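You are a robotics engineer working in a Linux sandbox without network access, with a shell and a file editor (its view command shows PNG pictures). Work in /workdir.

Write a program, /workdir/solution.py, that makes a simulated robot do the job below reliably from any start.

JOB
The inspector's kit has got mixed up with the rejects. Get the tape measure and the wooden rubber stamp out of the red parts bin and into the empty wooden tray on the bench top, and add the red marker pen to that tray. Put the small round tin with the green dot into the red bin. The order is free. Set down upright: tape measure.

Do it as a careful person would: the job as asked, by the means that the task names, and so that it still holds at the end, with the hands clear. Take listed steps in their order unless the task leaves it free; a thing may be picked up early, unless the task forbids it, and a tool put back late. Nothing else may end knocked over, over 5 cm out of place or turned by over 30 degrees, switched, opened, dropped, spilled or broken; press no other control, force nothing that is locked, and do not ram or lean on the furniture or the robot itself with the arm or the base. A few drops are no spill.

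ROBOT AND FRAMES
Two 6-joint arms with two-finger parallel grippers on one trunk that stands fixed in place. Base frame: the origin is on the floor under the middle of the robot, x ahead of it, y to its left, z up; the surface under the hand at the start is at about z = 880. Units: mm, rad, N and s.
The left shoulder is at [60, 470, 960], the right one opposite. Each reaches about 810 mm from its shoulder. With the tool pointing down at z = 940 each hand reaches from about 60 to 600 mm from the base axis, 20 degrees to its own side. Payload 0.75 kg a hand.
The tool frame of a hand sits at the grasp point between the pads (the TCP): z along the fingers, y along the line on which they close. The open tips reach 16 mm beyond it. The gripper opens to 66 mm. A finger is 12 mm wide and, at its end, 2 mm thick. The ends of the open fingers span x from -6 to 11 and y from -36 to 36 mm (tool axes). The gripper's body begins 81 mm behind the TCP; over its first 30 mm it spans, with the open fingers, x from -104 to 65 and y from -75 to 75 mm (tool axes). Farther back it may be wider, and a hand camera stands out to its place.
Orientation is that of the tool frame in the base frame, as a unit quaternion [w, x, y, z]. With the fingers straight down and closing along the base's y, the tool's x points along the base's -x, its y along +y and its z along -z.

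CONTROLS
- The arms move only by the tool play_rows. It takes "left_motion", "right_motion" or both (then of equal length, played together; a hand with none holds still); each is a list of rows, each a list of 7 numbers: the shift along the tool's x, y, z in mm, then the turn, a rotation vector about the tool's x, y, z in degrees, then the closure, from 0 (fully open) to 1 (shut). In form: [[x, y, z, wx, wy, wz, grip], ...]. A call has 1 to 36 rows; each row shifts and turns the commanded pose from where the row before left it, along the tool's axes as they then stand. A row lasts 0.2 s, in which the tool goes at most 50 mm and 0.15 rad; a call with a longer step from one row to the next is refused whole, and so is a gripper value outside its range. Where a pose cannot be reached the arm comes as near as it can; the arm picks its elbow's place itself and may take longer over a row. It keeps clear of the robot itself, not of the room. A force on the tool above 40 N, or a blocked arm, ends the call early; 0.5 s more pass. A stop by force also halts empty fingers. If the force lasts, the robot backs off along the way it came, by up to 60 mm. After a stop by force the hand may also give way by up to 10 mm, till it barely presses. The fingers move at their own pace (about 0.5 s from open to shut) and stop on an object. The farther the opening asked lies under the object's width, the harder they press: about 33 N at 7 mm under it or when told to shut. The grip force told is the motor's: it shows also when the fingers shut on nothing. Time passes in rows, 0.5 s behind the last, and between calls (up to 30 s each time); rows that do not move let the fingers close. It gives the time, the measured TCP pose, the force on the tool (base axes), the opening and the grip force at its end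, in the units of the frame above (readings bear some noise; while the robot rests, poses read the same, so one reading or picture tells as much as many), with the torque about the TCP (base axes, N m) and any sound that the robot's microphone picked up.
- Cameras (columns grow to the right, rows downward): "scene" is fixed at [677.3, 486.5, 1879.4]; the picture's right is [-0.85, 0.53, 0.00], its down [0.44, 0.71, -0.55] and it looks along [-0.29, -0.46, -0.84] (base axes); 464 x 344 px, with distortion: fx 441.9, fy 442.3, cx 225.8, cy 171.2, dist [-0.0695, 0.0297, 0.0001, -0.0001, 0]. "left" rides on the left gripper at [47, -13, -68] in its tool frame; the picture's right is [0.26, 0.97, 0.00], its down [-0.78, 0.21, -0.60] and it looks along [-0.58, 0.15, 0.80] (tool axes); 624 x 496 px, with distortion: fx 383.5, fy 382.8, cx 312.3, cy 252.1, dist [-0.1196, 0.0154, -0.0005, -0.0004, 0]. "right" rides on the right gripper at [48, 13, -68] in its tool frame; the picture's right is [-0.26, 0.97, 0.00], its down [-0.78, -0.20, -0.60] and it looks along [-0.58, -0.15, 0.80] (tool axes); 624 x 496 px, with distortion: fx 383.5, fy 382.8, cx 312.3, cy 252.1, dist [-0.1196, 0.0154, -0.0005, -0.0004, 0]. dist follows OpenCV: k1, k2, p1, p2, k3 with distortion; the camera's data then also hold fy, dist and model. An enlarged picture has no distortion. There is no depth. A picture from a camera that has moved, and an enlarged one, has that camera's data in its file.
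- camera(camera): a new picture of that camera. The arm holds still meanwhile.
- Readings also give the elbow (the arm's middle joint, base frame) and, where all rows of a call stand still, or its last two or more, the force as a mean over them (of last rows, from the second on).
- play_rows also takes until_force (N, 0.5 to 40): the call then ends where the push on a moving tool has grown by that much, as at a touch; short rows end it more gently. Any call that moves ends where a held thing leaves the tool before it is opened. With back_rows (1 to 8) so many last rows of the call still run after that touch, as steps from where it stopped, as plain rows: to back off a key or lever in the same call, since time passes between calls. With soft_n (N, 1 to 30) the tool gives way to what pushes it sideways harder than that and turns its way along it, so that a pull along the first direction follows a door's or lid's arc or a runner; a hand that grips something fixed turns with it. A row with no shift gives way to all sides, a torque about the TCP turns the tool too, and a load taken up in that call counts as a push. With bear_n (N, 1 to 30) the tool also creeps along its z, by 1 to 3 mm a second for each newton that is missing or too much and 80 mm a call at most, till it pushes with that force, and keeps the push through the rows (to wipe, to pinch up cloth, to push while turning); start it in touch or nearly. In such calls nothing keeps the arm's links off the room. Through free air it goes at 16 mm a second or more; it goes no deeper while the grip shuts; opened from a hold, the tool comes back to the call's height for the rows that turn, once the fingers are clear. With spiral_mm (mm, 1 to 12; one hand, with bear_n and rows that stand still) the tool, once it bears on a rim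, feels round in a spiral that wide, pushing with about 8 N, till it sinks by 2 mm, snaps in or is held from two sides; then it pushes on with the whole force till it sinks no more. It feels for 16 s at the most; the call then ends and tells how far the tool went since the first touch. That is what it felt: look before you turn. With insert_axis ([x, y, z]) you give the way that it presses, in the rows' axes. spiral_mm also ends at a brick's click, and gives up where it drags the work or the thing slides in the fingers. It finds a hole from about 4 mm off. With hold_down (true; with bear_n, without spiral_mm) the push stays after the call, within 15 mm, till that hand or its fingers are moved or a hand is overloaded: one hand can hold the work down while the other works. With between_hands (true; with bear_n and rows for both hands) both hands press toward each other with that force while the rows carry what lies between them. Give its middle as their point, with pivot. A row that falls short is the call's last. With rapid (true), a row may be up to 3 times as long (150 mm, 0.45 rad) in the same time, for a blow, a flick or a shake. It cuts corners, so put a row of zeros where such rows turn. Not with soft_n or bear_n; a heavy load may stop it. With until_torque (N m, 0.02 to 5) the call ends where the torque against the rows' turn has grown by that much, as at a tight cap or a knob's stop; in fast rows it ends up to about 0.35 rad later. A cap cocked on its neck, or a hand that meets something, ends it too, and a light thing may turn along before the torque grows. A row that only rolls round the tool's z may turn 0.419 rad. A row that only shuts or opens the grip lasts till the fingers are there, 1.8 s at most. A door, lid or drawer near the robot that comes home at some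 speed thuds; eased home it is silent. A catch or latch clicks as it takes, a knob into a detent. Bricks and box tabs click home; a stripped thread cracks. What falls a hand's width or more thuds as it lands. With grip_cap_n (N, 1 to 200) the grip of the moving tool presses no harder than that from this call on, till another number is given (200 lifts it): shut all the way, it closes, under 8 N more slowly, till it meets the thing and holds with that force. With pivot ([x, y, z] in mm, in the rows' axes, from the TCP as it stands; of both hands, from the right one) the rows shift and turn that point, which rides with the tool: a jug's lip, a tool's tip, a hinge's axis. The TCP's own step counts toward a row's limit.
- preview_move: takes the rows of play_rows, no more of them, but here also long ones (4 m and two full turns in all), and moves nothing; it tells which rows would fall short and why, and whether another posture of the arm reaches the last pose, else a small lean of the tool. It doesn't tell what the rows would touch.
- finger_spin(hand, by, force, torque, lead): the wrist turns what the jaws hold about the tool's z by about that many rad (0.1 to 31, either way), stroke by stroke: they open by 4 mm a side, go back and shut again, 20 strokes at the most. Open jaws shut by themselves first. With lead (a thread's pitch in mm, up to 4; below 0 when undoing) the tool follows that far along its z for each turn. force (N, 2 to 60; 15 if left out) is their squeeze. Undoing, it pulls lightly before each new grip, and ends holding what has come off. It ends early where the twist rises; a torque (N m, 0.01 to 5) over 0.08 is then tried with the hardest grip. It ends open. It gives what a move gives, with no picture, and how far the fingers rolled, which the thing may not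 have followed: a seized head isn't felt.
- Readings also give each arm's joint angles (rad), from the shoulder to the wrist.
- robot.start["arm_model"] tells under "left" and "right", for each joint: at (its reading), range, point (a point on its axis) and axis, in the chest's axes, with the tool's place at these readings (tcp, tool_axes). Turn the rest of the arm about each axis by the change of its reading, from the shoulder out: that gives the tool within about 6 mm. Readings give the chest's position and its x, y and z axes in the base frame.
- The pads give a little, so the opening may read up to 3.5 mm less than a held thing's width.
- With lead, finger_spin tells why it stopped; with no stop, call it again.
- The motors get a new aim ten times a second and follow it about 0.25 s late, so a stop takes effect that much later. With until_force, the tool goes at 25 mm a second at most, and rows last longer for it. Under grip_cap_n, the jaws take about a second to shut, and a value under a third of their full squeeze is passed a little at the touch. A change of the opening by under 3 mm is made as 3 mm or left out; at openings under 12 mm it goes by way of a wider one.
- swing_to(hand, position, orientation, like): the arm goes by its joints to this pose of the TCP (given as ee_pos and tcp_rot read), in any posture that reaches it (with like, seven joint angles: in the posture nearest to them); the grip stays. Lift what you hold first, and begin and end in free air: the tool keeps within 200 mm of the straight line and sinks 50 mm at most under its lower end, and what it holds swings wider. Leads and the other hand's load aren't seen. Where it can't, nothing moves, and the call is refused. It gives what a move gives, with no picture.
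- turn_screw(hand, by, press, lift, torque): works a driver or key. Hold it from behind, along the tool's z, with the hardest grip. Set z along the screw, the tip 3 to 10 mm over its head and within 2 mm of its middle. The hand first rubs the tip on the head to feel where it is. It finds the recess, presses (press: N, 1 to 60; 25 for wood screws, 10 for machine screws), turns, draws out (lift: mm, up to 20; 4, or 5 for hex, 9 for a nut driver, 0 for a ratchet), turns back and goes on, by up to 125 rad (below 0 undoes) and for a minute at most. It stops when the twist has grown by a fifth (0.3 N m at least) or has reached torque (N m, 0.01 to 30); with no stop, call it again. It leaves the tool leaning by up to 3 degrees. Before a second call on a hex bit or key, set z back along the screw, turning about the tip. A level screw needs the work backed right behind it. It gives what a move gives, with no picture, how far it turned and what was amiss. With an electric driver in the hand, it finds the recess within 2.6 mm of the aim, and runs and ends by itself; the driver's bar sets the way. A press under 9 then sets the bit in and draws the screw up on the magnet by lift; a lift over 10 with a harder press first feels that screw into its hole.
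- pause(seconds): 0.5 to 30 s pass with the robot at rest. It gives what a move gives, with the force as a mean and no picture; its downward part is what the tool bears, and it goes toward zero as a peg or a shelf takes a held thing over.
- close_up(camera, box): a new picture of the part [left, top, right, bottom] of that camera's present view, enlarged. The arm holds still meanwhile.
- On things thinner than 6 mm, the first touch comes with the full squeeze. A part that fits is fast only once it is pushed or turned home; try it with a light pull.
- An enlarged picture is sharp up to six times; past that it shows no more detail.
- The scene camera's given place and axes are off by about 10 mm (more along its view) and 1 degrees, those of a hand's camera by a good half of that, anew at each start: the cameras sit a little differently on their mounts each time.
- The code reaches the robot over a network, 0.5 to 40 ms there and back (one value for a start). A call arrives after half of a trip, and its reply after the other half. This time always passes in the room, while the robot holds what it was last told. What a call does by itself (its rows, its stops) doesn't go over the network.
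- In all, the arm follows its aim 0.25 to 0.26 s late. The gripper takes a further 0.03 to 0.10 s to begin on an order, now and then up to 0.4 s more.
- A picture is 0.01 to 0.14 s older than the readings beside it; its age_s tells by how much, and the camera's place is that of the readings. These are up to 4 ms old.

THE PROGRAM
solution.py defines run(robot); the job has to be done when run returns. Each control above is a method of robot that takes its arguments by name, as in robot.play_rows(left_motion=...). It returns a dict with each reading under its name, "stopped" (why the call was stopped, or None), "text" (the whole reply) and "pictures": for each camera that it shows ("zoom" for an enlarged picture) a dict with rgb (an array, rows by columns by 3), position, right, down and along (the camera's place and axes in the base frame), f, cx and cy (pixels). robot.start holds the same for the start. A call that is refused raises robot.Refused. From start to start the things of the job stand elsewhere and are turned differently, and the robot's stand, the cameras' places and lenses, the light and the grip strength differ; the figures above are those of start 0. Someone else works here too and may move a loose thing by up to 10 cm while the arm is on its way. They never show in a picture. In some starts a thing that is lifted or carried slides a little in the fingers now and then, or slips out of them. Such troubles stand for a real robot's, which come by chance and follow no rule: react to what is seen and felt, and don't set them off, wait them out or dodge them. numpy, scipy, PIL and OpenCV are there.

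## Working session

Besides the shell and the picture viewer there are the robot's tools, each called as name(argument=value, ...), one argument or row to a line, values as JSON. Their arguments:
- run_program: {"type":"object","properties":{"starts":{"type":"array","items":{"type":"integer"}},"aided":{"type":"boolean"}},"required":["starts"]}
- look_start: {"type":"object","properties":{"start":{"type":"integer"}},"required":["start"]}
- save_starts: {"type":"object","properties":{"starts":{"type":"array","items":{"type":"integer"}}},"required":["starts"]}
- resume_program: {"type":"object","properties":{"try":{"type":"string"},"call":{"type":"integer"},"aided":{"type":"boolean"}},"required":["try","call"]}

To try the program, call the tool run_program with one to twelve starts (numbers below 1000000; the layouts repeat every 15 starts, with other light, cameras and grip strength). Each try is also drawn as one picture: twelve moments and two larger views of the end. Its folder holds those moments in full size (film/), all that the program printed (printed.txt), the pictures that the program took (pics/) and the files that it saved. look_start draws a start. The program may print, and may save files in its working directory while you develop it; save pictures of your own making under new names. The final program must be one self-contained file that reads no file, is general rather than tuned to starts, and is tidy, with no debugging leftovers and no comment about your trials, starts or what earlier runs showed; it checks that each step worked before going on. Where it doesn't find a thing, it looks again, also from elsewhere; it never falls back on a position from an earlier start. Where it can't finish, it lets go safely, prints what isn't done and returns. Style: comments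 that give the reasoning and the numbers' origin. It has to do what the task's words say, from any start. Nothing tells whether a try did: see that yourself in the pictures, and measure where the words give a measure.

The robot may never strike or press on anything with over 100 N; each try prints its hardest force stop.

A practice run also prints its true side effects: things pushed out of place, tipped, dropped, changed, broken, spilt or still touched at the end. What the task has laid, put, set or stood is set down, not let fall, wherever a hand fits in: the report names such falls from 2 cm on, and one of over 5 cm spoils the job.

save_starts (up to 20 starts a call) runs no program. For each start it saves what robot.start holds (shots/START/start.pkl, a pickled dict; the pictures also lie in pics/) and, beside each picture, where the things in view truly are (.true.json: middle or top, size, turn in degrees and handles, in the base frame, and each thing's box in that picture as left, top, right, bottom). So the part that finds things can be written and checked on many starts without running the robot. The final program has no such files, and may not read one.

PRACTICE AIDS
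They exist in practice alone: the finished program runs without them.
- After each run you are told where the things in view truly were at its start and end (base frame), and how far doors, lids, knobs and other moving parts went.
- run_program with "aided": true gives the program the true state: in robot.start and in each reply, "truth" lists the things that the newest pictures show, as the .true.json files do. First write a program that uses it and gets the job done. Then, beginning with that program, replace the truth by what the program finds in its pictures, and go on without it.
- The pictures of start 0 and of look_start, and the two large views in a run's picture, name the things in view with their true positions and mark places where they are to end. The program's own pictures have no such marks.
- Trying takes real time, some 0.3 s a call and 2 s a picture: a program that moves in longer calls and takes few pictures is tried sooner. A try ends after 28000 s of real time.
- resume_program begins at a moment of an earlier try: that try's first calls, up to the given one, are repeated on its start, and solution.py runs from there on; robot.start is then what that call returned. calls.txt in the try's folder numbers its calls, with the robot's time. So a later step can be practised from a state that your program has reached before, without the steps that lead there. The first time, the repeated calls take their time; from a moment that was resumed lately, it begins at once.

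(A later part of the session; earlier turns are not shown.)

```bash
cd /workdir && ls && wc -l src/* && cat mk.sh && ls dev | head -100
```

```text
__pycache__
dev
ds
mk.sh
pics
runs
shots
solution.py
solution_019.py
src
src_v1
src_v2
src_v3
start0
viz
  137 src/10_head.py
  202 src/20_models.py
  200 src/30_view.py
  153 src/35_find.py
  293 src/40_world.py
  323 src/50_plan.py
  173 src/60_arm.py
  259 src/70_job.py
 1740 total
#!/bin/bash
cd /workdir; if [ "$1" = final ]; then cat src/*.py > solution.py; else cat src/*.py dev/trace.py > solution.py; fi; python3 -m py_compile solution.py && wc -l solution.py
__pycache__
a1.py
a10.py
a11.py
a2.py
a3.py
a4.py
a5.py
a6.py
a7.py
a8.py
a9.py
armrows.pkl
cat.py
common.py
ds.py
e1.py
e2.py
e2p.py
e2r.py
e3.py
e4.py
e5.py
e6.py
e7.py
e8.py
e9.py
exp1.py
fit_bin.py
fit_finger.py
fit_kin.py
fit_kin2.py
lib.py
obs.pkl
ov.py
ov2.py
poses.pkl
rel.py
res_find.pkl
res_moved.pkl
res_old.pkl
res_track_find.pkl
res_track_neg.pkl
res_track_neg_find.pkl
sl.py
sub.py
t1.py
t10.py
t11.py
t12.py
t13.py
t14.py
t15.py
t16.py
t17.py
t18.py
t19.py
t2.py
t20.py
t21.py
t3.py
t30.py
t31.py
t32.py
t4.py
t40.py
t41.py
t42.py
t5.py
t6.py
t7.py
t8.py
t9.py
tr.sh
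trace.py
vis.py
worlds.pkl
```

```bash
cd /workdir && cat src/10_head.py src/20_models.py
```

```text
"""Sort the inspector's kit: tape measure, stamp and marker into the tray, tin into the bin.

The arms read their own pose some degrees off and the cameras sit loosely, so the program
first calibrates itself: each hand camera against its own fingers, and each arm against the
outlines of the bin and the tray. Things are found by fitting their shapes to colour maps.
Every pick and set-down is planned with a model of the hand, checked by a picture and by the
finger gap, and planned anew from fresh pictures whenever the scene is not as expected.

Units are mm, rad and N; poses are 4 x 4 matrices in the base frame.
"""
from collections import Counter, namedtuple
from copy import copy
from functools import cached_property, reduce
from itertools import permutations

import cv2
import numpy as np
from scipy.spatial import ConvexHull
from scipy.spatial.transform import Rotation

BENCH_Z = 880.0  # given with the job; what is left of it goes into each arm's calibration
HANDS = ("left", "right")


# ---------------------------------------------------------------------------------- geometry

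def rot(vector):
    return Rotation.from_rotvec(vector).as_matrix()


def rotvec(matrix):
    return Rotation.from_matrix(matrix).as_rotvec()


def about(axis, angle):
    """Turn(s) about the x (0), y (1) or z (2) axis."""
    i, j = (axis + 1) % 3, (axis + 2) % 3
    turn = np.zeros(np.shape(angle) + (3, 3))
    turn[..., axis, axis] = 1
    turn[..., i, i] = turn[..., j, j] = np.cos(angle)
    turn[..., j, i] = np.sin(angle)
    turn[..., i, j] = -np.sin(angle)
    return turn


def pose(turn=np.eye(3), place=(0, 0, 0)):
    """Pose(s) from turn(s) and place(s), which are broadcast against each other."""
    result = np.zeros(np.broadcast_shapes(np.shape(turn)[:-2], np.shape(place)[:-1]) + (4, 4))
    result[..., :3, :3], result[..., :3, 3], result[..., 3, 3] = turn, place, 1
    return result


def flat_pose(x, y, z, yaw):
    return pose(about(2, yaw), np.stack(np.broadcast_arrays(x, y, z), -1))


def raised(poses, height):
    return flat_pose(0, 0, height, 0) @ poses


def apply(poses, points):
    return points @ np.swapaxes(poses[..., :3, :3], -1, -2) + poses[..., None, :3, 3]


def inv(poses):
    return np.linalg.inv(poses)


def yaw_of(poses):
    return np.arctan2(poses[..., 1, 0], poses[..., 0, 0])


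def distance(a, b):
    return np.linalg.norm(a[..., :3, 3] - b[..., :3, 3], axis=-1)


def angle_between(a, b):
    return np.linalg.norm(rotvec(a[:3, :3].T @ b[:3, :3]))


def combinations(*axes):
    """Every combination of the axes' values, as one flat array for each axis."""
    return [a.ravel() for a in np.meshgrid(*axes, indexing="ij")]


def ramp(value, low, high):
    return np.clip((value - low) / (high - low), 0, 1)


class Solid:
    """A convex body, with the colour that it shows in pictures."""

    def __init__(self, corners, colour=None):
        self.hull = ConvexHull(np.asarray(corners, float))
        self.corners = self.hull.points[self.hull.vertices]
        self.planes = np.unique(self.hull.equations.round(4), axis=0)
        self.colour = colour

    def gap(self, points):
        """Distance of points from the body: below 0 inside, on the safe side near edges."""
        return (points @ self.planes[:, :3].T + self.planes[:, 3]).max(-1)

    def skin(self, count):
        """Points spread evenly over the surface (steps of the plastic number's powers)."""
        faces = self.hull.points[self.hull.simplices]
        a, b = faces[:, 1] - faces[:, 0], faces[:, 2] - faces[:, 0]
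        area = np.cumsum(np.linalg.norm(np.cross(a, b), axis=1))
        k = np.arange(count) + 0.5
        i = np.searchsorted(area, k / count * area[-1])
        uv = k[:, None] * [0.7548777, 0.5698403] % 1
        uv = np.where(uv.sum(1, keepdims=True) > 1, 1 - uv, uv)
        return faces[i, 0] + uv[:, :1] * a[i] + uv[:, 1:] * b[i]

    def shell(self, spacing):
        """Corners and surface points, about that far apart."""
        return np.vstack([self.corners, self.skin(int(self.hull.area / spacing ** 2))])


def box(xs, ys, zs):
    return np.stack(combinations(xs, ys, zs), 1)


def circle(radius, count=16):
    angle = np.arange(count) * 2 * np.pi / count
    return radius * np.c_[np.cos(angle), np.sin(angle)]


def lathe(*profile):
    """Corners of a body turned about z, from (radius, z) pairs."""
    return np.array([[x, y, z] for radius, z in profile for x, y in circle(radius)])


def slab(outline, ys):
    """Corners of an outline in the x-z plane, drawn out along y."""
    return np.array([[x, y, z] for x, z in outline for y in ys])


# ------------------------------------------------------------------------------------ shapes
# All sizes were measured in calibrated pictures. A thing's frame lies in the middle of its
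# foot, with x along its length.

def bin_shape():
    """235 x 150 x 125, 3 mm walls that taper downward, the front (-x) cut down to 71."""
    def corner(sx, sy, z, degrees, inset=0.0):
        half_x, half_y = 112.7 + 5.0 * z / 125, 72.2 + 3.1 * z / 125
        a = np.radians(degrees)
        return [sx * (half_x - 5 + (5 - inset) * np.cos(a)),
                sy * (half_y - 5 + (5 - inset) * np.sin(a)), z]

    both, arc = (-1, 1), (0, 45, 90)
    walls = [[corner(sx, sy, z, a) for sx in both for sy in both for z in (3, 4) for a in arc],
             [corner(1, sy, z, a) for sy in both for z in (3, 125) for a in arc],
             [corner(-1, sy, z, a) for sy in both for z in (3, 71) for a in arc],
             box((104, 114), (-68, 68), (107, 119))]  # the lip inside the back wall
    for sy in both:
        walls.append([corner(sx, sy, z, 90, inset)
                      for sx in both for z in (3, 125) for inset in (0, 3)])
        walls.append([corner(-1, sy, z, a) for z in (3, 125) for a in arc]
                     + [[corner(-1, sy, z, 0)[0], sy * 63, z] for z in (3, 125)])
    label = Solid(box((-117.5, -114), (-54, 54), (35, 63)), "label")
    return [Solid(wall, "red") for wall in walls] + [label]


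def tray_shape():
    """249 x 145 x 27; the floor reaches up to the tops of the thin ribs that cross it."""
    x, y = 124.6, 72.7
    walls = [box((-x, x), (-y, y), (0, FLOORS["tray"]))]
    for s in (-1, 1):
        walls += [box((s * 118, s * x), (-y, y), (0, 27.3)),
                  box((-x, x), (s * 68, s * y), (0, 27.3))]
    return [Solid(wall, "wood") for wall in walls]


def rod(radius, start, end):
    return lathe((radius, start), (radius, end))[:, [2, 0, 1]] + [0, 0, 9]


FLOORS = {"bin": 4.0, "tray": 9.0}  # what things stand on, above the bench
INSIDE = {"bin": (110.0, 69.0), "tray": (118.0, 68.0)}  # half length and width at the floor
TAPE_SIDE = np.vstack([circle(33.5) + [0, 33.5], [(-35, 0), (35, 0), (35, 24), (-35, 24)]])
SHAPES = {
    "bin": bin_shape(),
    "tray": tray_shape(),
    "tape": [Solid(slab(TAPE_SIDE, (-16, 16)), "case"),
             Solid(slab(circle(25) + [0, 33.5], (-17.5, -16)), "face"),
             Solid(slab(circle(25) + [0, 33.5], (16, 17.5)), "face"),
             Solid(slab([(16, 64), (18, 66), (29, 56), (27, 54)], (-6, 6)), "face")],
    "stamp": [Solid(lathe((13.3, 52), (13.3, 69), (5, 78)), "knob"),
              Solid(lathe((6, 22), (6, 52)), "knob"),
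              Solid(box((-31, 31), (-15, 15), (0, 22)), "block")],
    "pen": [Solid(rod(9, 20.5, 67.5), "cap"), Solid(rod(8.5, -61, 20.5), "barrel"),
            Solid(rod(8, -67.5, -61), "cap")],
    "tin": [Solid(lathe((7.7, 13.8), (7.7, 14)), "dot"),
            Solid(lathe((26, 0), (26, 14)), "metal")],
}
CORNERS = {name: np.vstack([solid.corners for solid in shape]) for name, shape in SHAPES.items()}
MIDDLES = {name: (corners.min(0) + corners.max(0)) / 2 for name, corners in CORNERS.items()}
SHELLS = {name: np.vstack([solid.shell(9) for solid in shape]) for name, shape in SHAPES.items()}
# The ways in which a thing can come to rest after a fall, besides standing on its foot.
FALLEN = {"tape": [about(0, np.pi / 2), about(0, -np.pi / 2)],
          "stamp": [about(0, np.pi / 2), about(1, 1.88)]}  # on the block's side; on its end
# The equipment along the back of the bench, as keep-out boxes in the frame of the bin.
EQUIPMENT = [Solid(box((111, 450), (50, 600), (0, 190))),  # green can, scale
             Solid(box((205, 450), (-470, -270), (0, 340))),  # metal frame
             Solid(box((150, 450), (-900, 50), (0, 45)))]  # filled trays
BENCH_FRONT = -170.0  # in that frame too
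LANDMARKS = ("bin", "tray")
LABELS = {"tape": "tape measure", "stamp": "rubber stamp", "pen": "marker pen", "tin": "tin"}

# The hand in the tool frame. The fingers were fitted to their outlines in the hand cameras,
# the rest was measured in close-ups of the scene camera.
FULL_GAP = 66.0
PAD = np.array([4.0, 0.0, 11.0])  # the middle between the pads, 5 mm behind the tips
HAND_BODY = np.vstack([Solid(corners).shell(9) for corners in (
    box((-20, 20), (-75, 75), (-105, -81)),  # rail
    box((-35, 35), (-45, 45), (-106, -102)),  # plate behind the rail
    box((41, 65), (-22, 22), (-91, -69)),  # hand camera, on either side of the middle
    slab([(-22, -87), (-34, -87), (-110, -122), (-68, -142), (-22, -135)], (-21, 21)),  # bracket
    slab([(-101, -98), (-110, -122), (-72, -140), (-63, -116)], (-21, 21)),  # the block on it
    box((-35, 35), (-35, 35), (-230, -106)),  # motor and wrist
)])


def finger_corners(gap, root):
    """Both fingers, as wedges from the tips back to z = root: x from, x to, y from, y to."""
    tip = np.array([-0.8, 8.95, 0.15, 1.63])
    back = tip + (np.array([-17.2, 18.3, 4.6, 22.0]) - tip) * (16 - root) / 46
    return [np.vstack([box(e[:2], side * (gap / 2 + e[2:]), [z])
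                       for e, z in ((tip, 16), (back, root))]) for side in (-1, 1)]


def root_corners(gap):
    """Both fingers from z = -30 back to the rail."""
    root = np.vstack([box((-17, 18), (4, 22), [-30]), box((-28, 28), (4, 24), [-58]),
                      box((-22, 22), (4, 24), [-81])]) + [0, gap / 2, 0]
    return [root * [1, side, 1] for side in (-1, 1)]


FINGER = np.vstack([Solid(both[1]).shell(7) for both in (finger_corners(0, -30), root_corners(0))])


def finger_points(gap):
    finger = FINGER + [0, gap / 2, 0]
    return np.vstack([finger, finger * [1, -1, 1]])


def hand_points(gap):
    return np.vstack([HAND_BODY, finger_points(gap)])


# -------------------------------------------------------------------------------- kinematics
# Link lengths and ranges are those of robot.start["arm_model"]. The joints are: waist,
# shoulder, elbow, forearm roll, wrist pitch, wrist roll. The left arm's turns are mirrored.

MIRROR = {"left": -1.0, "right": 1.0}
SHOULDER = {"left": np.array([60.0, 470.0, 960.0]), "right": np.array([60.0, -470.0, 960.0])}
UPPER_ARM, FOREARM, HAND_LENGTH = np.array([60.0, 0.0, 300.0]), 300.0, 199.7
# Stretched, the wrist is 606 from the shoulder; the rest is left for making up the arm's sag.
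WRIST_REACH = 594.0
MAX_PITCH, MAX_ROLL = 2.12, 2.93  # the ranges, less room for joint offsets and friction
MIN_PITCH = 0.4  # nearer to a straight wrist, its two roll joints swing about


def forward(hand, q):
    s = MIRROR[hand]
    waist = about(2, s * q[0])
    forearm = waist @ about(1, q[1] + q[2])
    tool = forearm @ about(2, s * q[3]) @ about(1, q[4]) @ about(2, s * q[5])
    return pose(tool, SHOULDER[hand] + waist @ about(1, q[1]) @ UPPER_ARM
                + FOREARM * forearm[:, 2] + HAND_LENGTH * tool[:, 2])


def inverse(hand, tools):
    """Elbow-up joint angles for tool pose(s), and the wrist's distance from the shoulder."""
    s, upper = MIRROR[hand], np.linalg.norm(UPPER_ARM)
    bend = np.arctan2(UPPER_ARM[0], UPPER_ARM[2])
    wrist = tools[..., :3, 3] - HAND_LENGTH * tools[..., :3, 2] - SHOULDER[hand]
    reach = np.linalg.norm(wrist, axis=-1)
    d = np.clip(reach, 50, upper + FOREARM - 0.01)
    waist = np.arctan2(wrist[..., 1], wrist[..., 0])
    shoulder = (np.arccos(wrist[..., 2] / reach) - bend
                - np.arccos((upper ** 2 + d ** 2 - FOREARM ** 2) / (2 * upper * d)))
    elbow = bend + np.arccos((d ** 2 - upper ** 2 - FOREARM ** 2) / (2 * upper * FOREARM))
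    m = np.swapaxes(about(2, waist) @ about(1, shoulder + elbow), -1, -2) @ tools[..., :3, :3]
    return np.stack([s * waist, shoulder, elbow, s * np.arctan2(m[..., 1, 2], m[..., 0, 2]),
                     np.arccos(np.clip(m[..., 2, 2], -1, 1)),
                     s * np.arctan2(m[..., 2, 1], -m[..., 2, 0])], -1), reach


def reachable(hand, tools):
    q, reach = inverse(hand, tools)
    return ((reach < WRIST_REACH) & (q[..., 4] > MIN_PITCH) & (q[..., 4] < MAX_PITCH)
            & (np.abs(q[..., 5]) < MAX_ROLL))


def pointing_down(place, yaw, lean=0.0):
    """Tool pose(s) with the hand camera looking toward yaw and the fingers leaning that way."""
    return pose(about(2, yaw) @ about(1, np.pi - np.asarray(lean)), place)


def within_reach(hand, tool):
    """The pose, with the fingers leaned away from the shoulder as far as reaching it takes."""
    out = tool[:2, 3] - SHOULDER[hand][:2]
    step = rot(np.array([out[1], -out[0], 0]) / np.linalg.norm(out) * 0.01)
    tool = tool.copy()
    for _ in range(80):
        q, reach = inverse(hand, tool)
        if reach < WRIST_REACH + 1 and q[4] < MAX_PITCH + 0.02:
            break
        tool[:3, :3] = step @ tool[:3, :3]
    return tool


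def with_roll(hand, tool, roll):
    """The pose, turned about its own z so that the wrist's roll joint stands at roll."""
    return tool @ pose(about(2, MIRROR[hand] * (roll - inverse(hand, tool)[0][5])))


def shaft(hand, tool, height, step=15.0):
    """Poses from tool straight up, which keep its turn for as long as the arm can."""
    return [within_reach(hand, raised(tool, h))
            for h in np.linspace(0, height, int(height / step) + 2)]


def path_between(hand, start, end, step=25.0):
    """Poses after start on a straight line to end. The roll goes by its joint, which cannot
    pass half a turn, and 0.12 rad a pose leaves room under a row's limit of 0.15."""
    rolls = inverse(hand, np.array([start, end]))[0][:, 5]
    axis = np.cross(start[:3, 2], end[:3, 2])
    swing = axis / (np.linalg.norm(axis) + 1e-9) * np.arccos(min(start[:3, 2] @ end[:3, 2], 1))
    count = int(max(distance(start, end) / step,
                    (abs(rolls[1] - rolls[0]) + np.linalg.norm(swing)) / 0.12)) + 1
    path = []
    for t in np.linspace(0, 1, count + 1)[1:]:
        tool = pose(rot(t * swing) @ start[:3, :3], (1 - t) * start[:3, 3] + t * end[:3, 3])
        path.append(with_roll(hand, within_reach(hand, tool), (1 - t) * rolls[0] + t * rolls[1]))
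    return path
```

```bash
cd /workdir && cat src/30_view.py src/35_find.py
```

```text
# ---------------------------------------------------------------------------------- pictures

class View:
    """One picture, undistorted and white-balanced, with its camera's pose and colour maps."""

    def __init__(self, picture, grey=None):
        axes = np.stack([picture["right"], picture["down"], picture["along"]], 1)
        self.camera = pose(Rotation.from_matrix(axes).as_matrix(), picture["position"])
        self.f, self.centre = picture["f"], np.array([picture["cx"], picture["cy"]], float)
        rgb = picture["rgb"]
        height, width = rgb.shape[:2]
        self.valid = np.ones((height, width), bool)
        if picture.get("dist") is not None:
            border = int(0.07 * width)  # room for the corners that the lens has pulled in
            lens = np.array([[self.f, 0, self.centre[0]],
                             [0, picture["fy"], self.centre[1]], [0, 0, 1]])
            self.centre += border
            ideal = np.array([[self.f, 0, self.centre[0]], [0, self.f, self.centre[1]], [0, 0, 1]])
            x, y = cv2.initUndistortRectifyMap(
                lens, np.array(picture["dist"], float), None, ideal,
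                (width + 2 * border, height + 2 * border), cv2.CV_32FC1)
            rgb = cv2.remap(rgb, x, y, cv2.INTER_LINEAR, borderMode=cv2.BORDER_REPLICATE)
            self.valid = (x > 1) & (y > 1) & (x < width - 2) & (y < height - 2)
        self.free = self.valid  # pixels that the hand's own fingers do not cover
        self.covered = np.zeros_like(self.valid)  # pixels that the hand's load may cover
        rgb = cv2.GaussianBlur(rgb.astype(np.float32), (0, 0), 0.8)
        self.grey = self.bench_grey(rgb) if grey is None else grey
        gain = 140 / self.grey
        self.rgb = np.minimum(rgb * gain, 250 * gain.min()).astype(np.float32)  # glare stays white
        self.maps = self.colour_maps()
        self.to_edge = self.edge_distance()

    def bench_grey(self, rgb):
        """The colour of the grey bench, which is the brighter half of what has little colour."""
        pixels = rgb[self.valid][::7]
        tint = np.linalg.norm(np.diff(np.log(pixels + 4), axis=1), axis=1)
        pixels = pixels[(tint < 0.25) & (pixels[:, 1] > 50)]
        return np.median(pixels[pixels[:, 1] >= np.percentile(pixels[:, 1], 40)], axis=0)

    def colour_maps(self):
        """How much each pixel is of each colour, 0 to 1. The hand's shadow takes up to two thirds
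        of the light, so hues are ratios of channels, and darkness comes in grades. The limits lie
        between the values measured on the things and on their grounds."""
        log = np.log(self.rgb + 3)
        rg, gb = log[..., 0] - log[..., 1], log[..., 1] - log[..., 2]
        value = self.rgb.max(2)
        lit = ramp(value, 12, 24)
        wood = ramp(gb, 0.12, 0.3) * ramp(rg, 0.04, 0.13) * ramp(gb - 0.6 * rg, -0.03, 0.1) * lit
        pale_green = ramp(self.rgb[..., 1] - self.rgb[..., 0], 6, 15)  # under the glare of metal
        return {
            "red": ramp(rg - 0.9 * np.maximum(gb, 0), 0.08, 0.35) * lit,
            "wood": wood,
            "blue": (ramp(-gb, 0.15, 0.35) * ramp(rg + gb, 0.45, 0.2)
                     * ramp(self.rgb[..., 2], 18, 30)),
            "green": np.maximum(ramp(-rg, 0.05, 0.15), pale_green) * ramp(gb, -0.02, 0.05) * lit,
            "plain": np.minimum(ramp(np.hypot(rg, gb), 0.45, 0.25), 1 - wood),
            "dark": ramp(value, 115, 25),
        }

    def edge_distance(self):
        """Pixels to the nearest sharp edge. Things have such edges, shadows have none; the
        scale of brightness is one on which the grain is about even."""
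        level = cv2.GaussianBlur(400 * np.log(self.rgb / 35 + 1), (0, 0), 1)
        slopes = [cv2.Sobel(level, cv2.CV_32F, k, 1 - k).astype(np.int16) for k in (1, 0)]
        return cv2.distanceTransform(~cv2.Canny(*slopes, 55, 85, L2gradient=True), cv2.DIST_L2, 3)

    def in_camera(self, points):
        return (points - self.camera[:3, 3]) @ self.camera[:3, :3]

    def project(self, points):
        local = self.in_camera(points)
        return local[..., :2] / np.maximum(local[..., 2:], 1) * self.f + self.centre

    def at_height(self, pixel, z):
        ray = self.camera[:3, :3] @ np.r_[(pixel - self.centre) / self.f, 1]
        return self.camera[:3, 3] + ray * (z - self.camera[2, 3]) / min(ray[2], -1e-3)

    def sample(self, image, pixels):
        """The image's values at an array of places; 0 outside the picture."""
        if pixels.size == 0:
            return np.zeros(pixels.shape[:-1], np.float32)
        rows = pixels.reshape(len(pixels), -1, 2).astype(np.float32)
        values = cv2.remap(np.asarray(image, np.float32), rows, None, cv2.INTER_LINEAR)
        return values.reshape(pixels.shape[:-1])

    def silhouette(self, corners, near=12.0):
        """The corners that outline a convex body, after cutting it off just before the lens."""
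        depth = self.in_camera(corners)[:, 2]
        front = depth > near
        if not front.any():
            return None
        i, j = np.nonzero(front[:, None] & ~front)
        share = ((depth[i] - near) / (depth[i] - depth[j]))[:, None]
        corners = np.vstack([corners[front], corners[i] + share * (corners[j] - corners[i])])
        order = cv2.convexHull(self.project(corners).astype(np.float32), returnPoints=False)
        return corners[order[:, 0]]

    def mask(self, bodies, grow=0):
        mask = np.zeros(self.valid.shape, np.uint8)
        for rim in map(self.silhouette, bodies):
            if rim is not None:
                cv2.fillPoly(mask, [np.round(self.project(rim) * 8).astype(np.int32)], 1, shift=3)
        return cv2.dilate(mask, np.ones((2 * grow + 1,) * 2, np.uint8)) > 0

    def depth_of(self, solids, frame):
        """For each pixel, how far along the view the solids begin."""
        depth = np.full(self.valid.shape, 1e4, np.float32)
        eye = inv(frame) @ self.camera
        for solid in solids:
            v, u = np.nonzero(self.mask([apply(frame, solid.corners)]))
            height = solid.planes[:, :3] @ eye[:3, 3] + solid.planes[:, 3]
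            facing = height > 0
            if len(u) and facing.any():
                rays = np.c_[(np.c_[u, v] - self.centre) / self.f, np.ones(len(u))]
                slope = rays @ (solid.planes[facing, :3] @ eye[:3, :3]).T
                entry = (height[facing] / np.maximum(-slope, 1e-6)).max(1)
                farthest = self.in_camera(apply(frame, solid.corners))[:, 2].max()
                depth[v, u] = np.minimum(depth[v, u], np.minimum(entry, farthest))
        return depth

    def outline(self, bodies, spacing=7):
        """Points on the joint outline of convex bodies, and its outward normals in pixels."""
        points, normals = [np.zeros((0, 3))], [np.zeros((0, 2))]
        for rim in map(self.silhouette, bodies):
            if rim is None:
                continue
            pixels, depth = self.project(rim), self.in_camera(rim)[:, 2]
            sides = np.roll(pixels, -1, 0) - pixels
            lengths = np.linalg.norm(sides, axis=1)
            starts = np.r_[0, np.cumsum(lengths)]
            along = np.arange(spacing / 2, starts[-1], max(spacing, starts[-1] / 2000))
            i = np.searchsorted(starts, along, "right") - 1
            j = (i + 1) % len(rim)
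            t = (along - starts[i]) / lengths[i]
            t = t * depth[i] / (t * depth[i] + (1 - t) * depth[j])  # even in the picture
            points.append(rim[i] + t[:, None] * (rim[j] - rim[i]))
            normals.append(sides[i][:, ::-1] * [1, -1] / lengths[i, None])
        points, normals = np.vstack(points), np.vstack(normals)
        pixels = self.project(points)
        keep = ((self.sample(self.free, pixels) > 0.9)
                & (self.sample(self.mask(bodies), pixels + 2.5 * normals) < 0.1))
        return points[keep], normals[keep]

    def match(self, bodies, inside, outside, level, reach):
        """Pairs points of the bodies' outline with the step from inside to outside that lies
        within reach pixels of each. The step's exact place is where level falls fastest."""
        points, normals = self.outline(bodies)
        pixels = self.project(points)
        shifts = np.arange(-reach, reach + 1)

        def along(image, offsets):
            return self.sample(image, pixels[:, None] + offsets[..., None] * normals[:, None])

        def fall(image):  # mean of the 4 pixels before each shift less that of the 4 behind
            line = along(image, np.arange(-reach - 4, reach + 5)[None])
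            return sum(line[:, k:k + len(shifts)] * np.sign(4 - k) / 4 for k in range(9))

        strength = np.minimum(fall(inside), -fall(outside))
        best = np.argmax(strength * (1 - 0.4 * (shifts / reach) ** 2), axis=1)
        offset, fine = shifts[best].astype(float), np.arange(-3, 3.1, 0.5)
        for _ in range(2):
            drop = np.maximum(-np.diff(along(level, offset[:, None] + fine), axis=1), 0) ** 2
            offset += np.clip(drop @ (fine[1:] - 0.25) / (drop.sum(1) + 1e-6), -1.5, 1.5)
        good = strength[np.arange(len(best)), best] > 0.4
        return points[good], normals[good], (pixels + offset[:, None] * normals)[good]


def robust_fit(misfit, x, prior, information, scale):
    """Gauss-Newton steps on misfits in pixels, with Cauchy weights and a Gaussian prior.
    Neighbouring outline points share their errors, so each counts as if 3 pixels unsure.
    Returns the estimate and its information matrix."""
    for _ in range(3):
        error = misfit(x)
        jacobian = np.stack([(misfit(x + 1e-4 * unit) - error) / 1e-4
                             for unit in np.eye(len(x))], 1)
        weighted = jacobian.T / (1 + (error / scale) ** 2) / max(3, scale) ** 2
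        total = information + weighted @ jacobian
        x = x - np.linalg.solve(total, weighted @ error + information @ (x - prior))
    return x, total


def fit_mount(view, mount, gap):
    """The hand camera's true pose in the tool frame, from the outline of the black fingers."""
    x, black = np.zeros(6), ramp(view.rgb.max(2), 85, 25)
    information = np.diag(np.array([7, 4, 7, 0.007, 0.007, 0.007]) ** -2.0)

    def misfit(x):
        view.camera = pose(rot(x[3:]) @ mount[:3, :3], mount[:3, 3] + x[:3])
        return ((view.project(points) - found) * normals).sum(1)

    view.camera = mount
    for reach in (70, 60, 50, 40, 25, 15, 8, 4):
        matched = view.match(finger_corners(gap, -30), black * view.valid,
                             (1 - black) * view.valid, -view.rgb[..., 1], reach)
        points, normals, found = (a[matched[0][:, 2] > -22] for a in matched)  # not the cut end
        x, _ = robust_fit(misfit, x, np.zeros(6), information, max(reach / 5, 0.7))
        misfit(x)
    return view.camera


# ----------------------------------------------------------------------------- finding things

Verdict = namedtuple("Verdict", "score frame quality share")
NOTHING = Verdict(-np.inf, None, 0, 0)
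# Qualities (up to 3): empty places stay under the first, look-alikes under the second.
PLAUSIBLE = 0.5
CONVINCING = {"bin": 1.0, "tray": 1.0, "tape": 1.15, "stamp": 0.8, "pen": 1.0, "tin": 0.7}
# The turns to search, where not all are: a parts bin has its open front toward the worker.
YAWS = {"bin": range(-60, 61, 30), "tray": range(0, 180, 30), "tin": [0]}


def bodies_of(name, frame):
    return [apply(frame, solid.corners) for solid in SHAPES[name]]


def middle_of(name, frame):
    return apply(frame, MIDDLES[name][None])[0]


def evidence_for(view, name, poses, anchor):
    """For each of the thing's colours, how far each pixel speaks for (up to 1) or against (down
    to -1) such a part being there. What the known ground shows anyway says nothing for it."""
    m = view.maps
    if name in LANDMARKS:
        colour = SHAPES[name][0].colour
        return {colour: 2 * m[colour] - 1, "label": 0 * m[colour]}
    others = {other: view.mask(bodies_of(other, frame), 2)
              for other, frame in poses.items() if other != name}
    nowhere = np.zeros_like(view.valid)
    in_bin, in_tray = others.pop("bin", nowhere), others.pop("tray", nowhere)
    contained = in_bin | in_tray
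    bench = view.mask([apply(anchor, box((BENCH_FRONT, 150), (-800, 500), [0]))])
    bench &= ~view.mask([apply(anchor, EQUIPMENT[0].corners)])
    taken = np.any([~(contained | bench), *others.values()], axis=0)
    plain, blue = m["plain"], m["blue"]
    dark = m["dark"] * (1 - 0.4 * np.maximum(m["red"], m["wood"]))  # not just ground in shadow
    foreign = np.where(contained, 2 * plain - 1, plain - 1)  # grey says nothing on the bench
    case = 2 * np.max([dark, blue, plain * contained], axis=0) - 1
    evidence = {
        "case": case - blue / 2,
        "face": case / 2 + blue,
        "knob": 2 * np.maximum(dark, 0.7 * plain * contained) - 1 - 2 * blue,
        "block": np.minimum(2 * np.maximum(m["wood"], plain * in_bin) - 1, ~in_tray | in_bin),
        "cap": np.minimum(2 * m["red"] - 1, ~in_bin),
        "barrel": foreign + (1 - 2 * dark) * plain / 4,
        "dot": 2 * m["green"] - 1,
        "metal": foreign - m["green"],
    }
    return {solid.colour: np.clip(evidence[solid.colour], -1, ~taken) for solid in SHAPES[name]}


def blobs(view, evidence, part, count=3):
    """Pixels where a patch of the part's size stands out, best first. They are looked for on a
    plan of the bench in 3 mm cells, where that size is the same everywhere."""
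    x, y = np.meshgrid(np.arange(150, 600, 3.0), np.arange(-620, 620, 3.0))
    points = np.stack([x, y, np.full(x.shape, BENCH_Z + part.corners[:, 2].mean())], -1)
    pixels = view.project(points)
    plan = view.sample(np.maximum(evidence, 0) * view.free, pixels)
    size = np.sort(np.ptp(part.corners, axis=0))[1] / 3
    contrast = cv2.GaussianBlur(plan, (0, 0), size / 4) - cv2.GaussianBlur(plan, (0, 0), size)
    peaks = (contrast > 0.1) & (contrast == cv2.dilate(contrast, np.ones((int(size) + 9,) * 2)))
    return pixels[peaks][np.argsort(-contrast[peaks])[:count]]


class Matcher:
    """Scores poses of a thing by painting its parts over the evidence in a window that reaches
    span mm beyond the given poses. The window has 200 cells along its longer side at the most."""

    def __init__(self, view, name, evidence, frames, span, hidden):
        self.view, self.name = view, name
        self.splits = np.cumsum([len(solid.corners) for solid in SHAPES[name]])[:-1]
        self.labels = [3 + list(evidence).index(solid.colour) for solid in SHAPES[name]]
        pixels = view.project(apply(np.array(frames), CORNERS[name])).reshape(-1, 2)
        per_mm = view.f / max(view.in_camera(middle_of(name, frames[0]))[2], 60)
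        margin, size = span * per_mm + 10, np.array(view.valid.shape[::-1])
        self.origin = np.clip(pixels.min(0) - margin, -size / 2, size)
        extent = np.clip(pixels.max(0) + margin, self.origin + 20, 1.5 * size) - self.origin
        self.scale = min(200 / extent.max(), 1.5)
        self.shape = tuple((extent[::-1] * self.scale).astype(int))
        # Layer 0 is unpainted. Layer 1 is a halo round the thing, where its main colour must end.
        # Layer 2 is its outline, which must lie on an edge within the shapes' error of 1.5 mm.
        # Layers 3 and 4 are its main and its second colour.
        main, second = evidence.values()
        on_edge = np.exp(-(view.to_edge / (0.7 + 0.8 * per_mm + 0.7 / self.scale)) ** 2)
        layers = np.array([
            cv2.warpAffine((layer * (view.free & ~hidden)).astype(np.float32),
                           np.c_[np.eye(2), -self.origin] * self.scale, self.shape[::-1]).ravel()
            for layer in (1, -np.maximum(main, 0), 2 * on_edge - 1, main, second)])
        self.seen, self.layers = layers[0], layers

    def paint(self, frame):
        """The cells that the thing covers in a pose, and the layer that each of them shows."""
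        points = apply(frame, CORNERS[self.name])
        depths = np.split(self.view.in_camera(points)[:, 2], self.splits)
        rims = []
        for part, depth in zip(np.split(points, self.splits), depths):
            part = part if depth.min() > 12 else self.view.silhouette(part)
            pixels = -np.ones((1, 2)) * 999 if part is None else self.view.project(part)
            rims.append(cv2.convexHull(((pixels - self.origin) * self.scale * 8).astype(np.int32)))
        label = np.zeros(self.shape, np.uint8)
        cv2.polylines(label, rims, True, 1, thickness=10, shift=3)
        cv2.polylines(label, rims, True, 2, thickness=2, shift=3)
        for k in np.argsort([-depth.mean() for depth in depths]):
            cv2.fillConvexPoly(label, rims[k], self.labels[k], shift=3)
        cells = np.flatnonzero(label)
        return cells, label.ravel()[cells]

    def score(self, frame):
        """The evidence for a pose. Each layer counts by its mean, so that a large shadow does
        not outweigh a small coloured part; only parts that are very small count less."""
        cells, labels = self.paint(frame)
        sums, sizes = (np.bincount(labels, w, 5) for w in (self.layers[labels, cells], None))
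        sizes[3:] += sizes[3:].sum() // 8
        return sums / (sizes + 1) @ (0, 0.3, 0.5, 1, 0.7)

    def climb(self, frame, moves, step):
        """The best pose that is reached by the moves, each a function of pose and step."""
        best = self.score(frame)
        for _ in range(8):
            before = best
            for move in moves:
                for tried in (move(frame, step), move(frame, -step)):
                    score = self.score(tried)
                    if score > best:
                        frame, best = tried, score
                        break
            if best == before:
                break
        return best, frame

    def search(self, frames, moves, step, finest=0.5):
        """Climbs from the best few poses in ever finer steps, dropping half of them each time."""
        frames = sorted(frames, key=self.score)[-8:]
        while step >= finest:
            climbed = sorted((self.climb(frame, moves, step) for frame in frames),
                             key=lambda result: -result[0])
            frames, step = [frame for _, frame in climbed[:(len(climbed) + 1) // 2]], step / 2
        return self.judge(frames[0])

    def judge(self, frame):
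        """Whether the evidence bears a pose out, and what share of the thing is in sight. The
        limits lie between the means found at the things' places and those at empty places."""
        cells, labels = self.paint(frame)
        sums, seen, sizes = (np.bincount(labels, weights, 5) for weights in (
            self.layers[labels, cells], self.seen[cells], None))
        edges, main, second = sums[2:] / (seen[2:] + 1)
        # The containers and the tin's dot are told by their colour alone.
        quality = 2 * main if self.name in (*LANDMARKS, "tin") else edges + main + second
        quality *= main > -0.15 and second > -0.35
        share = min(seen[3:].sum() / (sizes[3:].sum() + 1), 1.5 * seen[3] / (sizes[3] + 1))
        return Verdict(self.score(frame), frame, quality, share)
```

```bash
cd /workdir && cat src/40_world.py
```

```text
# ------------------------------------------------------------------------------- world model

# An arm's errors: six joint offsets, the base's shift, the tool's shift and turn. Their spreads
# were measured against the bin and tray; the drift lets the fit follow what this model omits.
ARM_SPREAD = np.repeat([0.012, 0.04, 3.0, 0.7, 0.005], 3)
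DRIFT = np.r_[np.tile(np.repeat([0, 0, 0, 0.15, 0.0005], 3), 2), np.tile([0.3, 0.3, 0.002], 2)]
SLOTS = {"left": slice(0, 15), "right": slice(15, 30), "bin": slice(30, 33), "tray": slice(33, 36)}
OVERVIEW_Z = BENCH_Z + 280  # from lower down, a camera sees too little of a landmark to find it


def told_pose(readings, hand):
    w, x, y, z = readings[hand + "_tcp_rot"]
    return pose(Rotation.from_quat([x, y, z, w]).as_matrix(), readings[hand + "_ee_pos"])


class World:
    """A Kalman filter over the arms' errors and the landmarks, and the things' last poses."""

    def __init__(self):
        self.state = np.zeros(36)
        self.covariance = np.diag(np.r_[ARM_SPREAD, ARM_SPREAD, np.ones(6)] ** 2)
        self.poses = {}
        self.lost = {}  # the last poses of things that were then not seen there
        self.tried = []  # the tool poses of all grasps so far
        self.bin_to_anchor = np.eye(4)
        self.told_mounts, self.mounts, self.greys = {}, {}, {}

    @property
    def last_poses(self):
        return {**self.lost, **self.poses}

    @property
    def anchor(self):
        """Where the bin stood at first, which places the bench's edge and the equipment."""
        return self.last_poses["bin"] @ self.bin_to_anchor if "bin" in self.last_poses else None

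    def supposing(self, name, frame):
        """The world as it would be with a thing moved."""
        world = copy(self)
        world.poses = {**self.poses, name: frame}
        return world

    def lose(self, name):
        if name in self.poses:
            self.lost[name] = self.poses.pop(name)

    def settle(self, name, frame):
        """Sets a pose. What lies in a container goes along with it."""
        for other in LABELS:
            if other in self.poses and self.container_of(other, self.poses[other]) == name:
                self.poses[other] = frame @ inv(self.last_poses[name]) @ self.poses[other]
        self.poses[name] = frame
        self.lost.pop(name, None)

    def container_of(self, name, frame):
        """The container that the middle of a thing in this pose is over, if any."""
        for container in LANDMARKS:
            if container in self.last_poses:
                local = middle_of(name, inv(self.last_poses[container]) @ frame)
                if (np.abs(local[:2]) < INSIDE[container]).all():
                    return container
        return None

    def share_inside(self, name, frame, container):
        """How much of a thing in this pose lies between the container's walls."""
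        local = apply(inv(self.last_poses[container]) @ frame, SHELLS[name])
        return (np.abs(local[:, :2]) < np.add(INSIDE[container], 4)).all(1).mean()

    def is_possible(self, name, frame):
        """Rules out look-alikes: the bin turned round, a tray among the equipment or in the bin,
        and a dark gap between walls, as no tall thing stands across a wall."""
        if name == "bin":
            return frame[0, 0] > 0.4
        if name == "tray":
            return ("bin" in self.poses and (inv(self.anchor) @ frame)[0, 3] < 120
                    and self.share_inside(name, frame, "bin") < 0.1)
        return name not in ("tape", "stamp") or not any(
            0.1 < self.share_inside(name, frame, container) < 0.85
            for container in LANDMARKS if container in self.poses)

    def resting(self, name, frame):
        """The pose, moved up or down on to what lies under it."""
        if name in LANDMARKS:
            return frame
        floor = BENCH_Z + FLOORS.get(self.container_of(name, frame), 0)
        return raised(frame, floor - apply(frame, CORNERS[name])[:, 2].min())

    # Calibration

    def true_tool(self, hand, told, state=None):
        error = (self.state if state is None else state)[SLOTS[hand]]
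        return (pose(place=error[6:9]) @ forward(hand, inverse(hand, told)[0] + error[:6])
                @ pose(rot(error[12:]), error[9:12]))

    def told_tool(self, hand, true):
        error = self.state[SLOTS[hand]]
        bare = pose(place=-error[6:9]) @ true @ inv(pose(rot(error[12:]), error[9:12]))
        return forward(hand, inverse(hand, bare)[0] - error[:6])

    def camera(self, view, state=None):
        return self.true_tool(view.hand, view.told_tool, state) @ self.mounts[view.hand]

    def landmark(self, name, state):
        x, y, yaw = state[SLOTS[name]]
        return flat_pose(x, y, BENCH_Z, yaw)

    def observe(self, hand, picture, told_tool, gap, load):
        """Turns a hand camera's picture into a calibrated view, and learns from it. The load is
        the bodies that the hand holds, in the tool frame."""
        view = View(picture, self.greys.get(hand))
        told_mount = self.told_mounts.setdefault(hand, inv(told_tool) @ view.camera)
        view.hand, view.told_tool = hand, view.camera @ inv(told_mount)  # as the picture was taken
        if hand not in self.mounts:
            self.mounts[hand], self.greys[hand] = fit_mount(view, told_mount, gap), view.grey
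        view.camera = self.mounts[hand]
        view.free = view.valid & ~view.mask(finger_corners(gap, -55) + root_corners(gap), 4)
        view.covered = view.mask(load, 30)
        prior = self.state, self.covariance + np.diag(DRIFT ** 2)
        self.calibrate(view, *prior)
        for name in LANDMARKS:
            if name in self.poses and self.has_moved(view, name):
                self.lose(name)
                self.calibrate(view, *prior)
        for name in LANDMARKS:
            if name not in self.poses and view.camera[2, 3] > OVERVIEW_Z:
                self.enter_landmark(view, name, *prior)
        return view

    def enter_landmark(self, view, name, state, covariance):
        """Finds a landmark, enters it in the prior as 25 mm and 0.1 rad unsure, and fits anew."""
        frame, slot = self.find(view, name).frame, SLOTS[name]
        if frame is not None:
            state[slot] = [*frame[:2, 3], yaw_of(frame)]
            covariance[slot], covariance[:, slot] = 0, 0
            covariance[slot, slot] = np.diag([25, 25, 0.1]) ** 2
            if name == "bin" and self.tried:  # before the work, it is only a better first sight
                self.bin_to_anchor = inv(frame) @ self.anchor
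            self.settle(name, frame)
            self.calibrate(view, state, covariance)

    def has_moved(self, view, name):
        """Whether the landmark fits its place badly, and another one better. In its place it
        scores 0.6 to 1.1 times the share of it that is in sight."""
        known = self.poses[name]
        matcher = self.matcher(view, name, [known], 110)
        there = matcher.judge(known)
        if there.share < 0.35 or there.score > 0.45 * there.share:
            return False
        nearby = matcher.search([known], self.slides(name), 24, 6)
        return max(nearby.score, self.find(view, name).score) > there.score + 0.15

    def spread(self, view, names):
        """How unsure it is, in pixels, where the landmarks show in the view."""
        def pixels(state):
            view.camera = self.camera(view, state)
            return np.concatenate([view.project(self.landmark(name, state)[:3, 3] + [0, 0, 30])
                                   for name in names])

        moved = np.array([pixels(self.state + column)
                          for column in np.linalg.cholesky(self.covariance).T * 0.01])
        return 100 * np.linalg.norm(moved - pixels(self.state), axis=0).max()

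    def calibrate(self, view, state, covariance):
        """Fits the state, from this prior, to the landmarks' outlines, from coarse to fine."""
        def misfit(state):
            view.camera = self.camera(view, state)
            return np.concatenate([
                ((view.project(apply(self.landmark(name, state), points)) - found) * normals).sum(1)
                for name, (points, normals, found) in matches.items()])

        def adopt(state, covariance):
            self.state, self.covariance = state, covariance
            view.camera = self.camera(view)
            for name in set(LANDMARKS) & set(self.poses):
                self.settle(name, self.landmark(name, state))

        adopt(state, covariance)
        names = [name for name in LANDMARKS if name in self.poses
                 and (view.mask(bodies_of(name, self.poses[name])) & view.free).sum() > 2000]
        if not names:
            return
        red, wood, rgb = view.maps["red"], view.maps["wood"], view.rgb
        clear = view.free & ~view.covered & ~view.mask(
            [body for name in LABELS if name in self.poses
             for body in bodies_of(name, self.poses[name])], 3)
        # Where the two overlap in the picture, the step between them is the nearer one's edge.
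        nearer = min(names, key=lambda name: distance(self.poses[name], view.camera))
        steps = {"bin": (red * clear, (1 - red) * (1 - wood * (nearer == "tray")) * clear,
                         rgb[..., 0] - rgb[..., 1]),
                 "tray": (wood * clear, (1 - wood) * (1 - red) * ramp(rgb.max(2), 35, 55) * clear,
                          rgb[..., 0] - rgb[..., 2])}
        widest = 4 + 3 * self.spread(view, names)
        for reach in [r for r in (60, 45, 30, 20, 13, 8, 5, 4) if r < 1.6 * widest]:
            view.camera, matches = self.camera(view), {}
            for name in names:
                points, normals, found = view.match(bodies_of(name, self.poses[name]),
                                                    *steps[name], reach)
                matches[name] = apply(inv(self.poses[name]), points), normals, found
            fitted, information = robust_fit(misfit, self.state, state, np.linalg.inv(covariance),
                                             max(reach / 5, 1.0))
            adopt(fitted, np.linalg.inv(information))

    # Things

    def matcher(self, view, name, frames, span, evidence=None):
        """A matcher that leaves out the pixels where something else stands in front."""
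        hidden, depth = view.covered.copy(), view.in_camera(middle_of(name, frames[0]))[2]
        for other in set(self.poses) - {name}:
            walls = SHAPES[other][other in LANDMARKS:]  # a floor hides nothing
            hidden |= view.depth_of(walls, self.poses[other]) < depth + 100 * (
                name in LANDMARKS and other in LABELS)
        evidence = evidence or evidence_for(view, name, self.poses, self.anchor)
        return Matcher(view, name, evidence, frames, span, hidden)

    def slides(self, name):
        """The ways in which a resting thing can move: along x, along y, round its main part."""
        def shift(direction):
            return lambda frame, step: self.resting(name, pose(place=step * direction) @ frame)

        def turn(frame, step):
            pivot = pose(place=apply(frame, SHAPES[name][0].corners).mean(0))
            return self.resting(name, pivot @ flat_pose(0, 0, 0, step / 70) @ inv(pivot) @ frame)

        return [shift(np.array([1, 0, 0])), shift(np.array([0, 1, 0])), turn][:3 - (name == "tin")]

    def around(self, name, frame, step):
        """The pose and its neighbours, which keep a search from sticking at the first edge."""
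        frames = [frame]
        for move in self.slides(name):
            frames += [move(frame, way * step) for frame in frames for way in (-1, 1)]
        return frames

    def refine(self, view, name, frame, evidence=None):
        """The verdict on the best pose near the given one."""
        step = 16 if name in LANDMARKS else 8
        verdict = self.matcher(view, name, [frame], 3 * step, evidence).search(
            self.around(name, frame, step), self.slides(name), step / 2)
        return verdict if self.is_possible(name, verdict.frame) else verdict._replace(quality=0)

    def sight(self, view, name):
        """Updates a thing's pose from a view, and tells whether the view shows the thing.
        A thing whose place is in plain sight and empty counts as lost until it is found."""
        verdict = NOTHING
        if name in self.poses:
            known = self.poses[name]
            share = self.matcher(view, name, [known], 0).judge(known).share
            if share > 0.25:
                verdict = self.refine(view, name, known)
            if verdict.quality < PLAUSIBLE or verdict.share < 0.25:
                if share < 0.6:
                    return False
                verdict = NOTHING
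                self.lose(name)
        if verdict.quality < CONVINCING[name] and not view.covered.any():
            verdict = max(verdict, self.find(view, name), key=lambda verdict: verdict.score)
        if verdict is not NOTHING:
            self.settle(name, verdict.frame)
        return verdict is not NOTHING

    def candidates(self, view, name, stance, evidence):
        """The best rough poses in a stance, from where patches of the parts' colours are."""
        turns = pose(about(2, np.radians(YAWS.get(name, range(0, 360, 30)))) @ stance)
        parts, step, verdicts = SHAPES[name], 8, []
        if name in LANDMARKS:
            parts, step = [Solid(CORNERS[name], parts[0].colour)], 20
        for part in parts:
            for pixel in blobs(view, evidence[part.colour], part):
                frames = []
                for frame in turns:
                    frame = self.resting(name, raised(frame, BENCH_Z))
                    centre = apply(frame, part.corners).mean(0)
                    shift = view.at_height(pixel, centre[2]) - centre
                    frames.append(self.resting(name, pose(place=shift) @ frame))
                if name in LANDMARKS:  # they are often partly hidden, which shifts their patch
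                    frames = [seed for frame in frames for seed in self.around(name, frame, 30)]
                verdicts.append(self.matcher(view, name, frames, 3 * step, evidence).search(
                    frames, self.slides(name), step, step / 2))
        verdicts = [verdict for verdict in verdicts if self.is_possible(name, verdict.frame)]
        return [verdict.frame for verdict in sorted(verdicts, key=lambda v: -v.score)[:3]]

    def find(self, view, name):
        """The verdict on the thing's pose, if it shows anywhere on the bench in this view. That
        takes better evidence than keeping track of it, and more still if it is to have fallen."""
        evidence, verdicts = evidence_for(view, name, self.poses, self.anchor), [NOTHING]
        for k, stance in enumerate([np.eye(3)] + FALLEN.get(name, []) * (name in self.last_poses)):
            for frame in self.candidates(view, name, stance, evidence):
                verdict = self.refine(view, name, frame, evidence)
                if verdict.share > 0.6:
                    verdicts.append(verdict._replace(score=verdict.score - 0.15 * (k > 0)))
        best = max(verdicts, key=lambda verdict: verdict.score)
        return best if best.quality > CONVINCING[name] else NOTHING
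```

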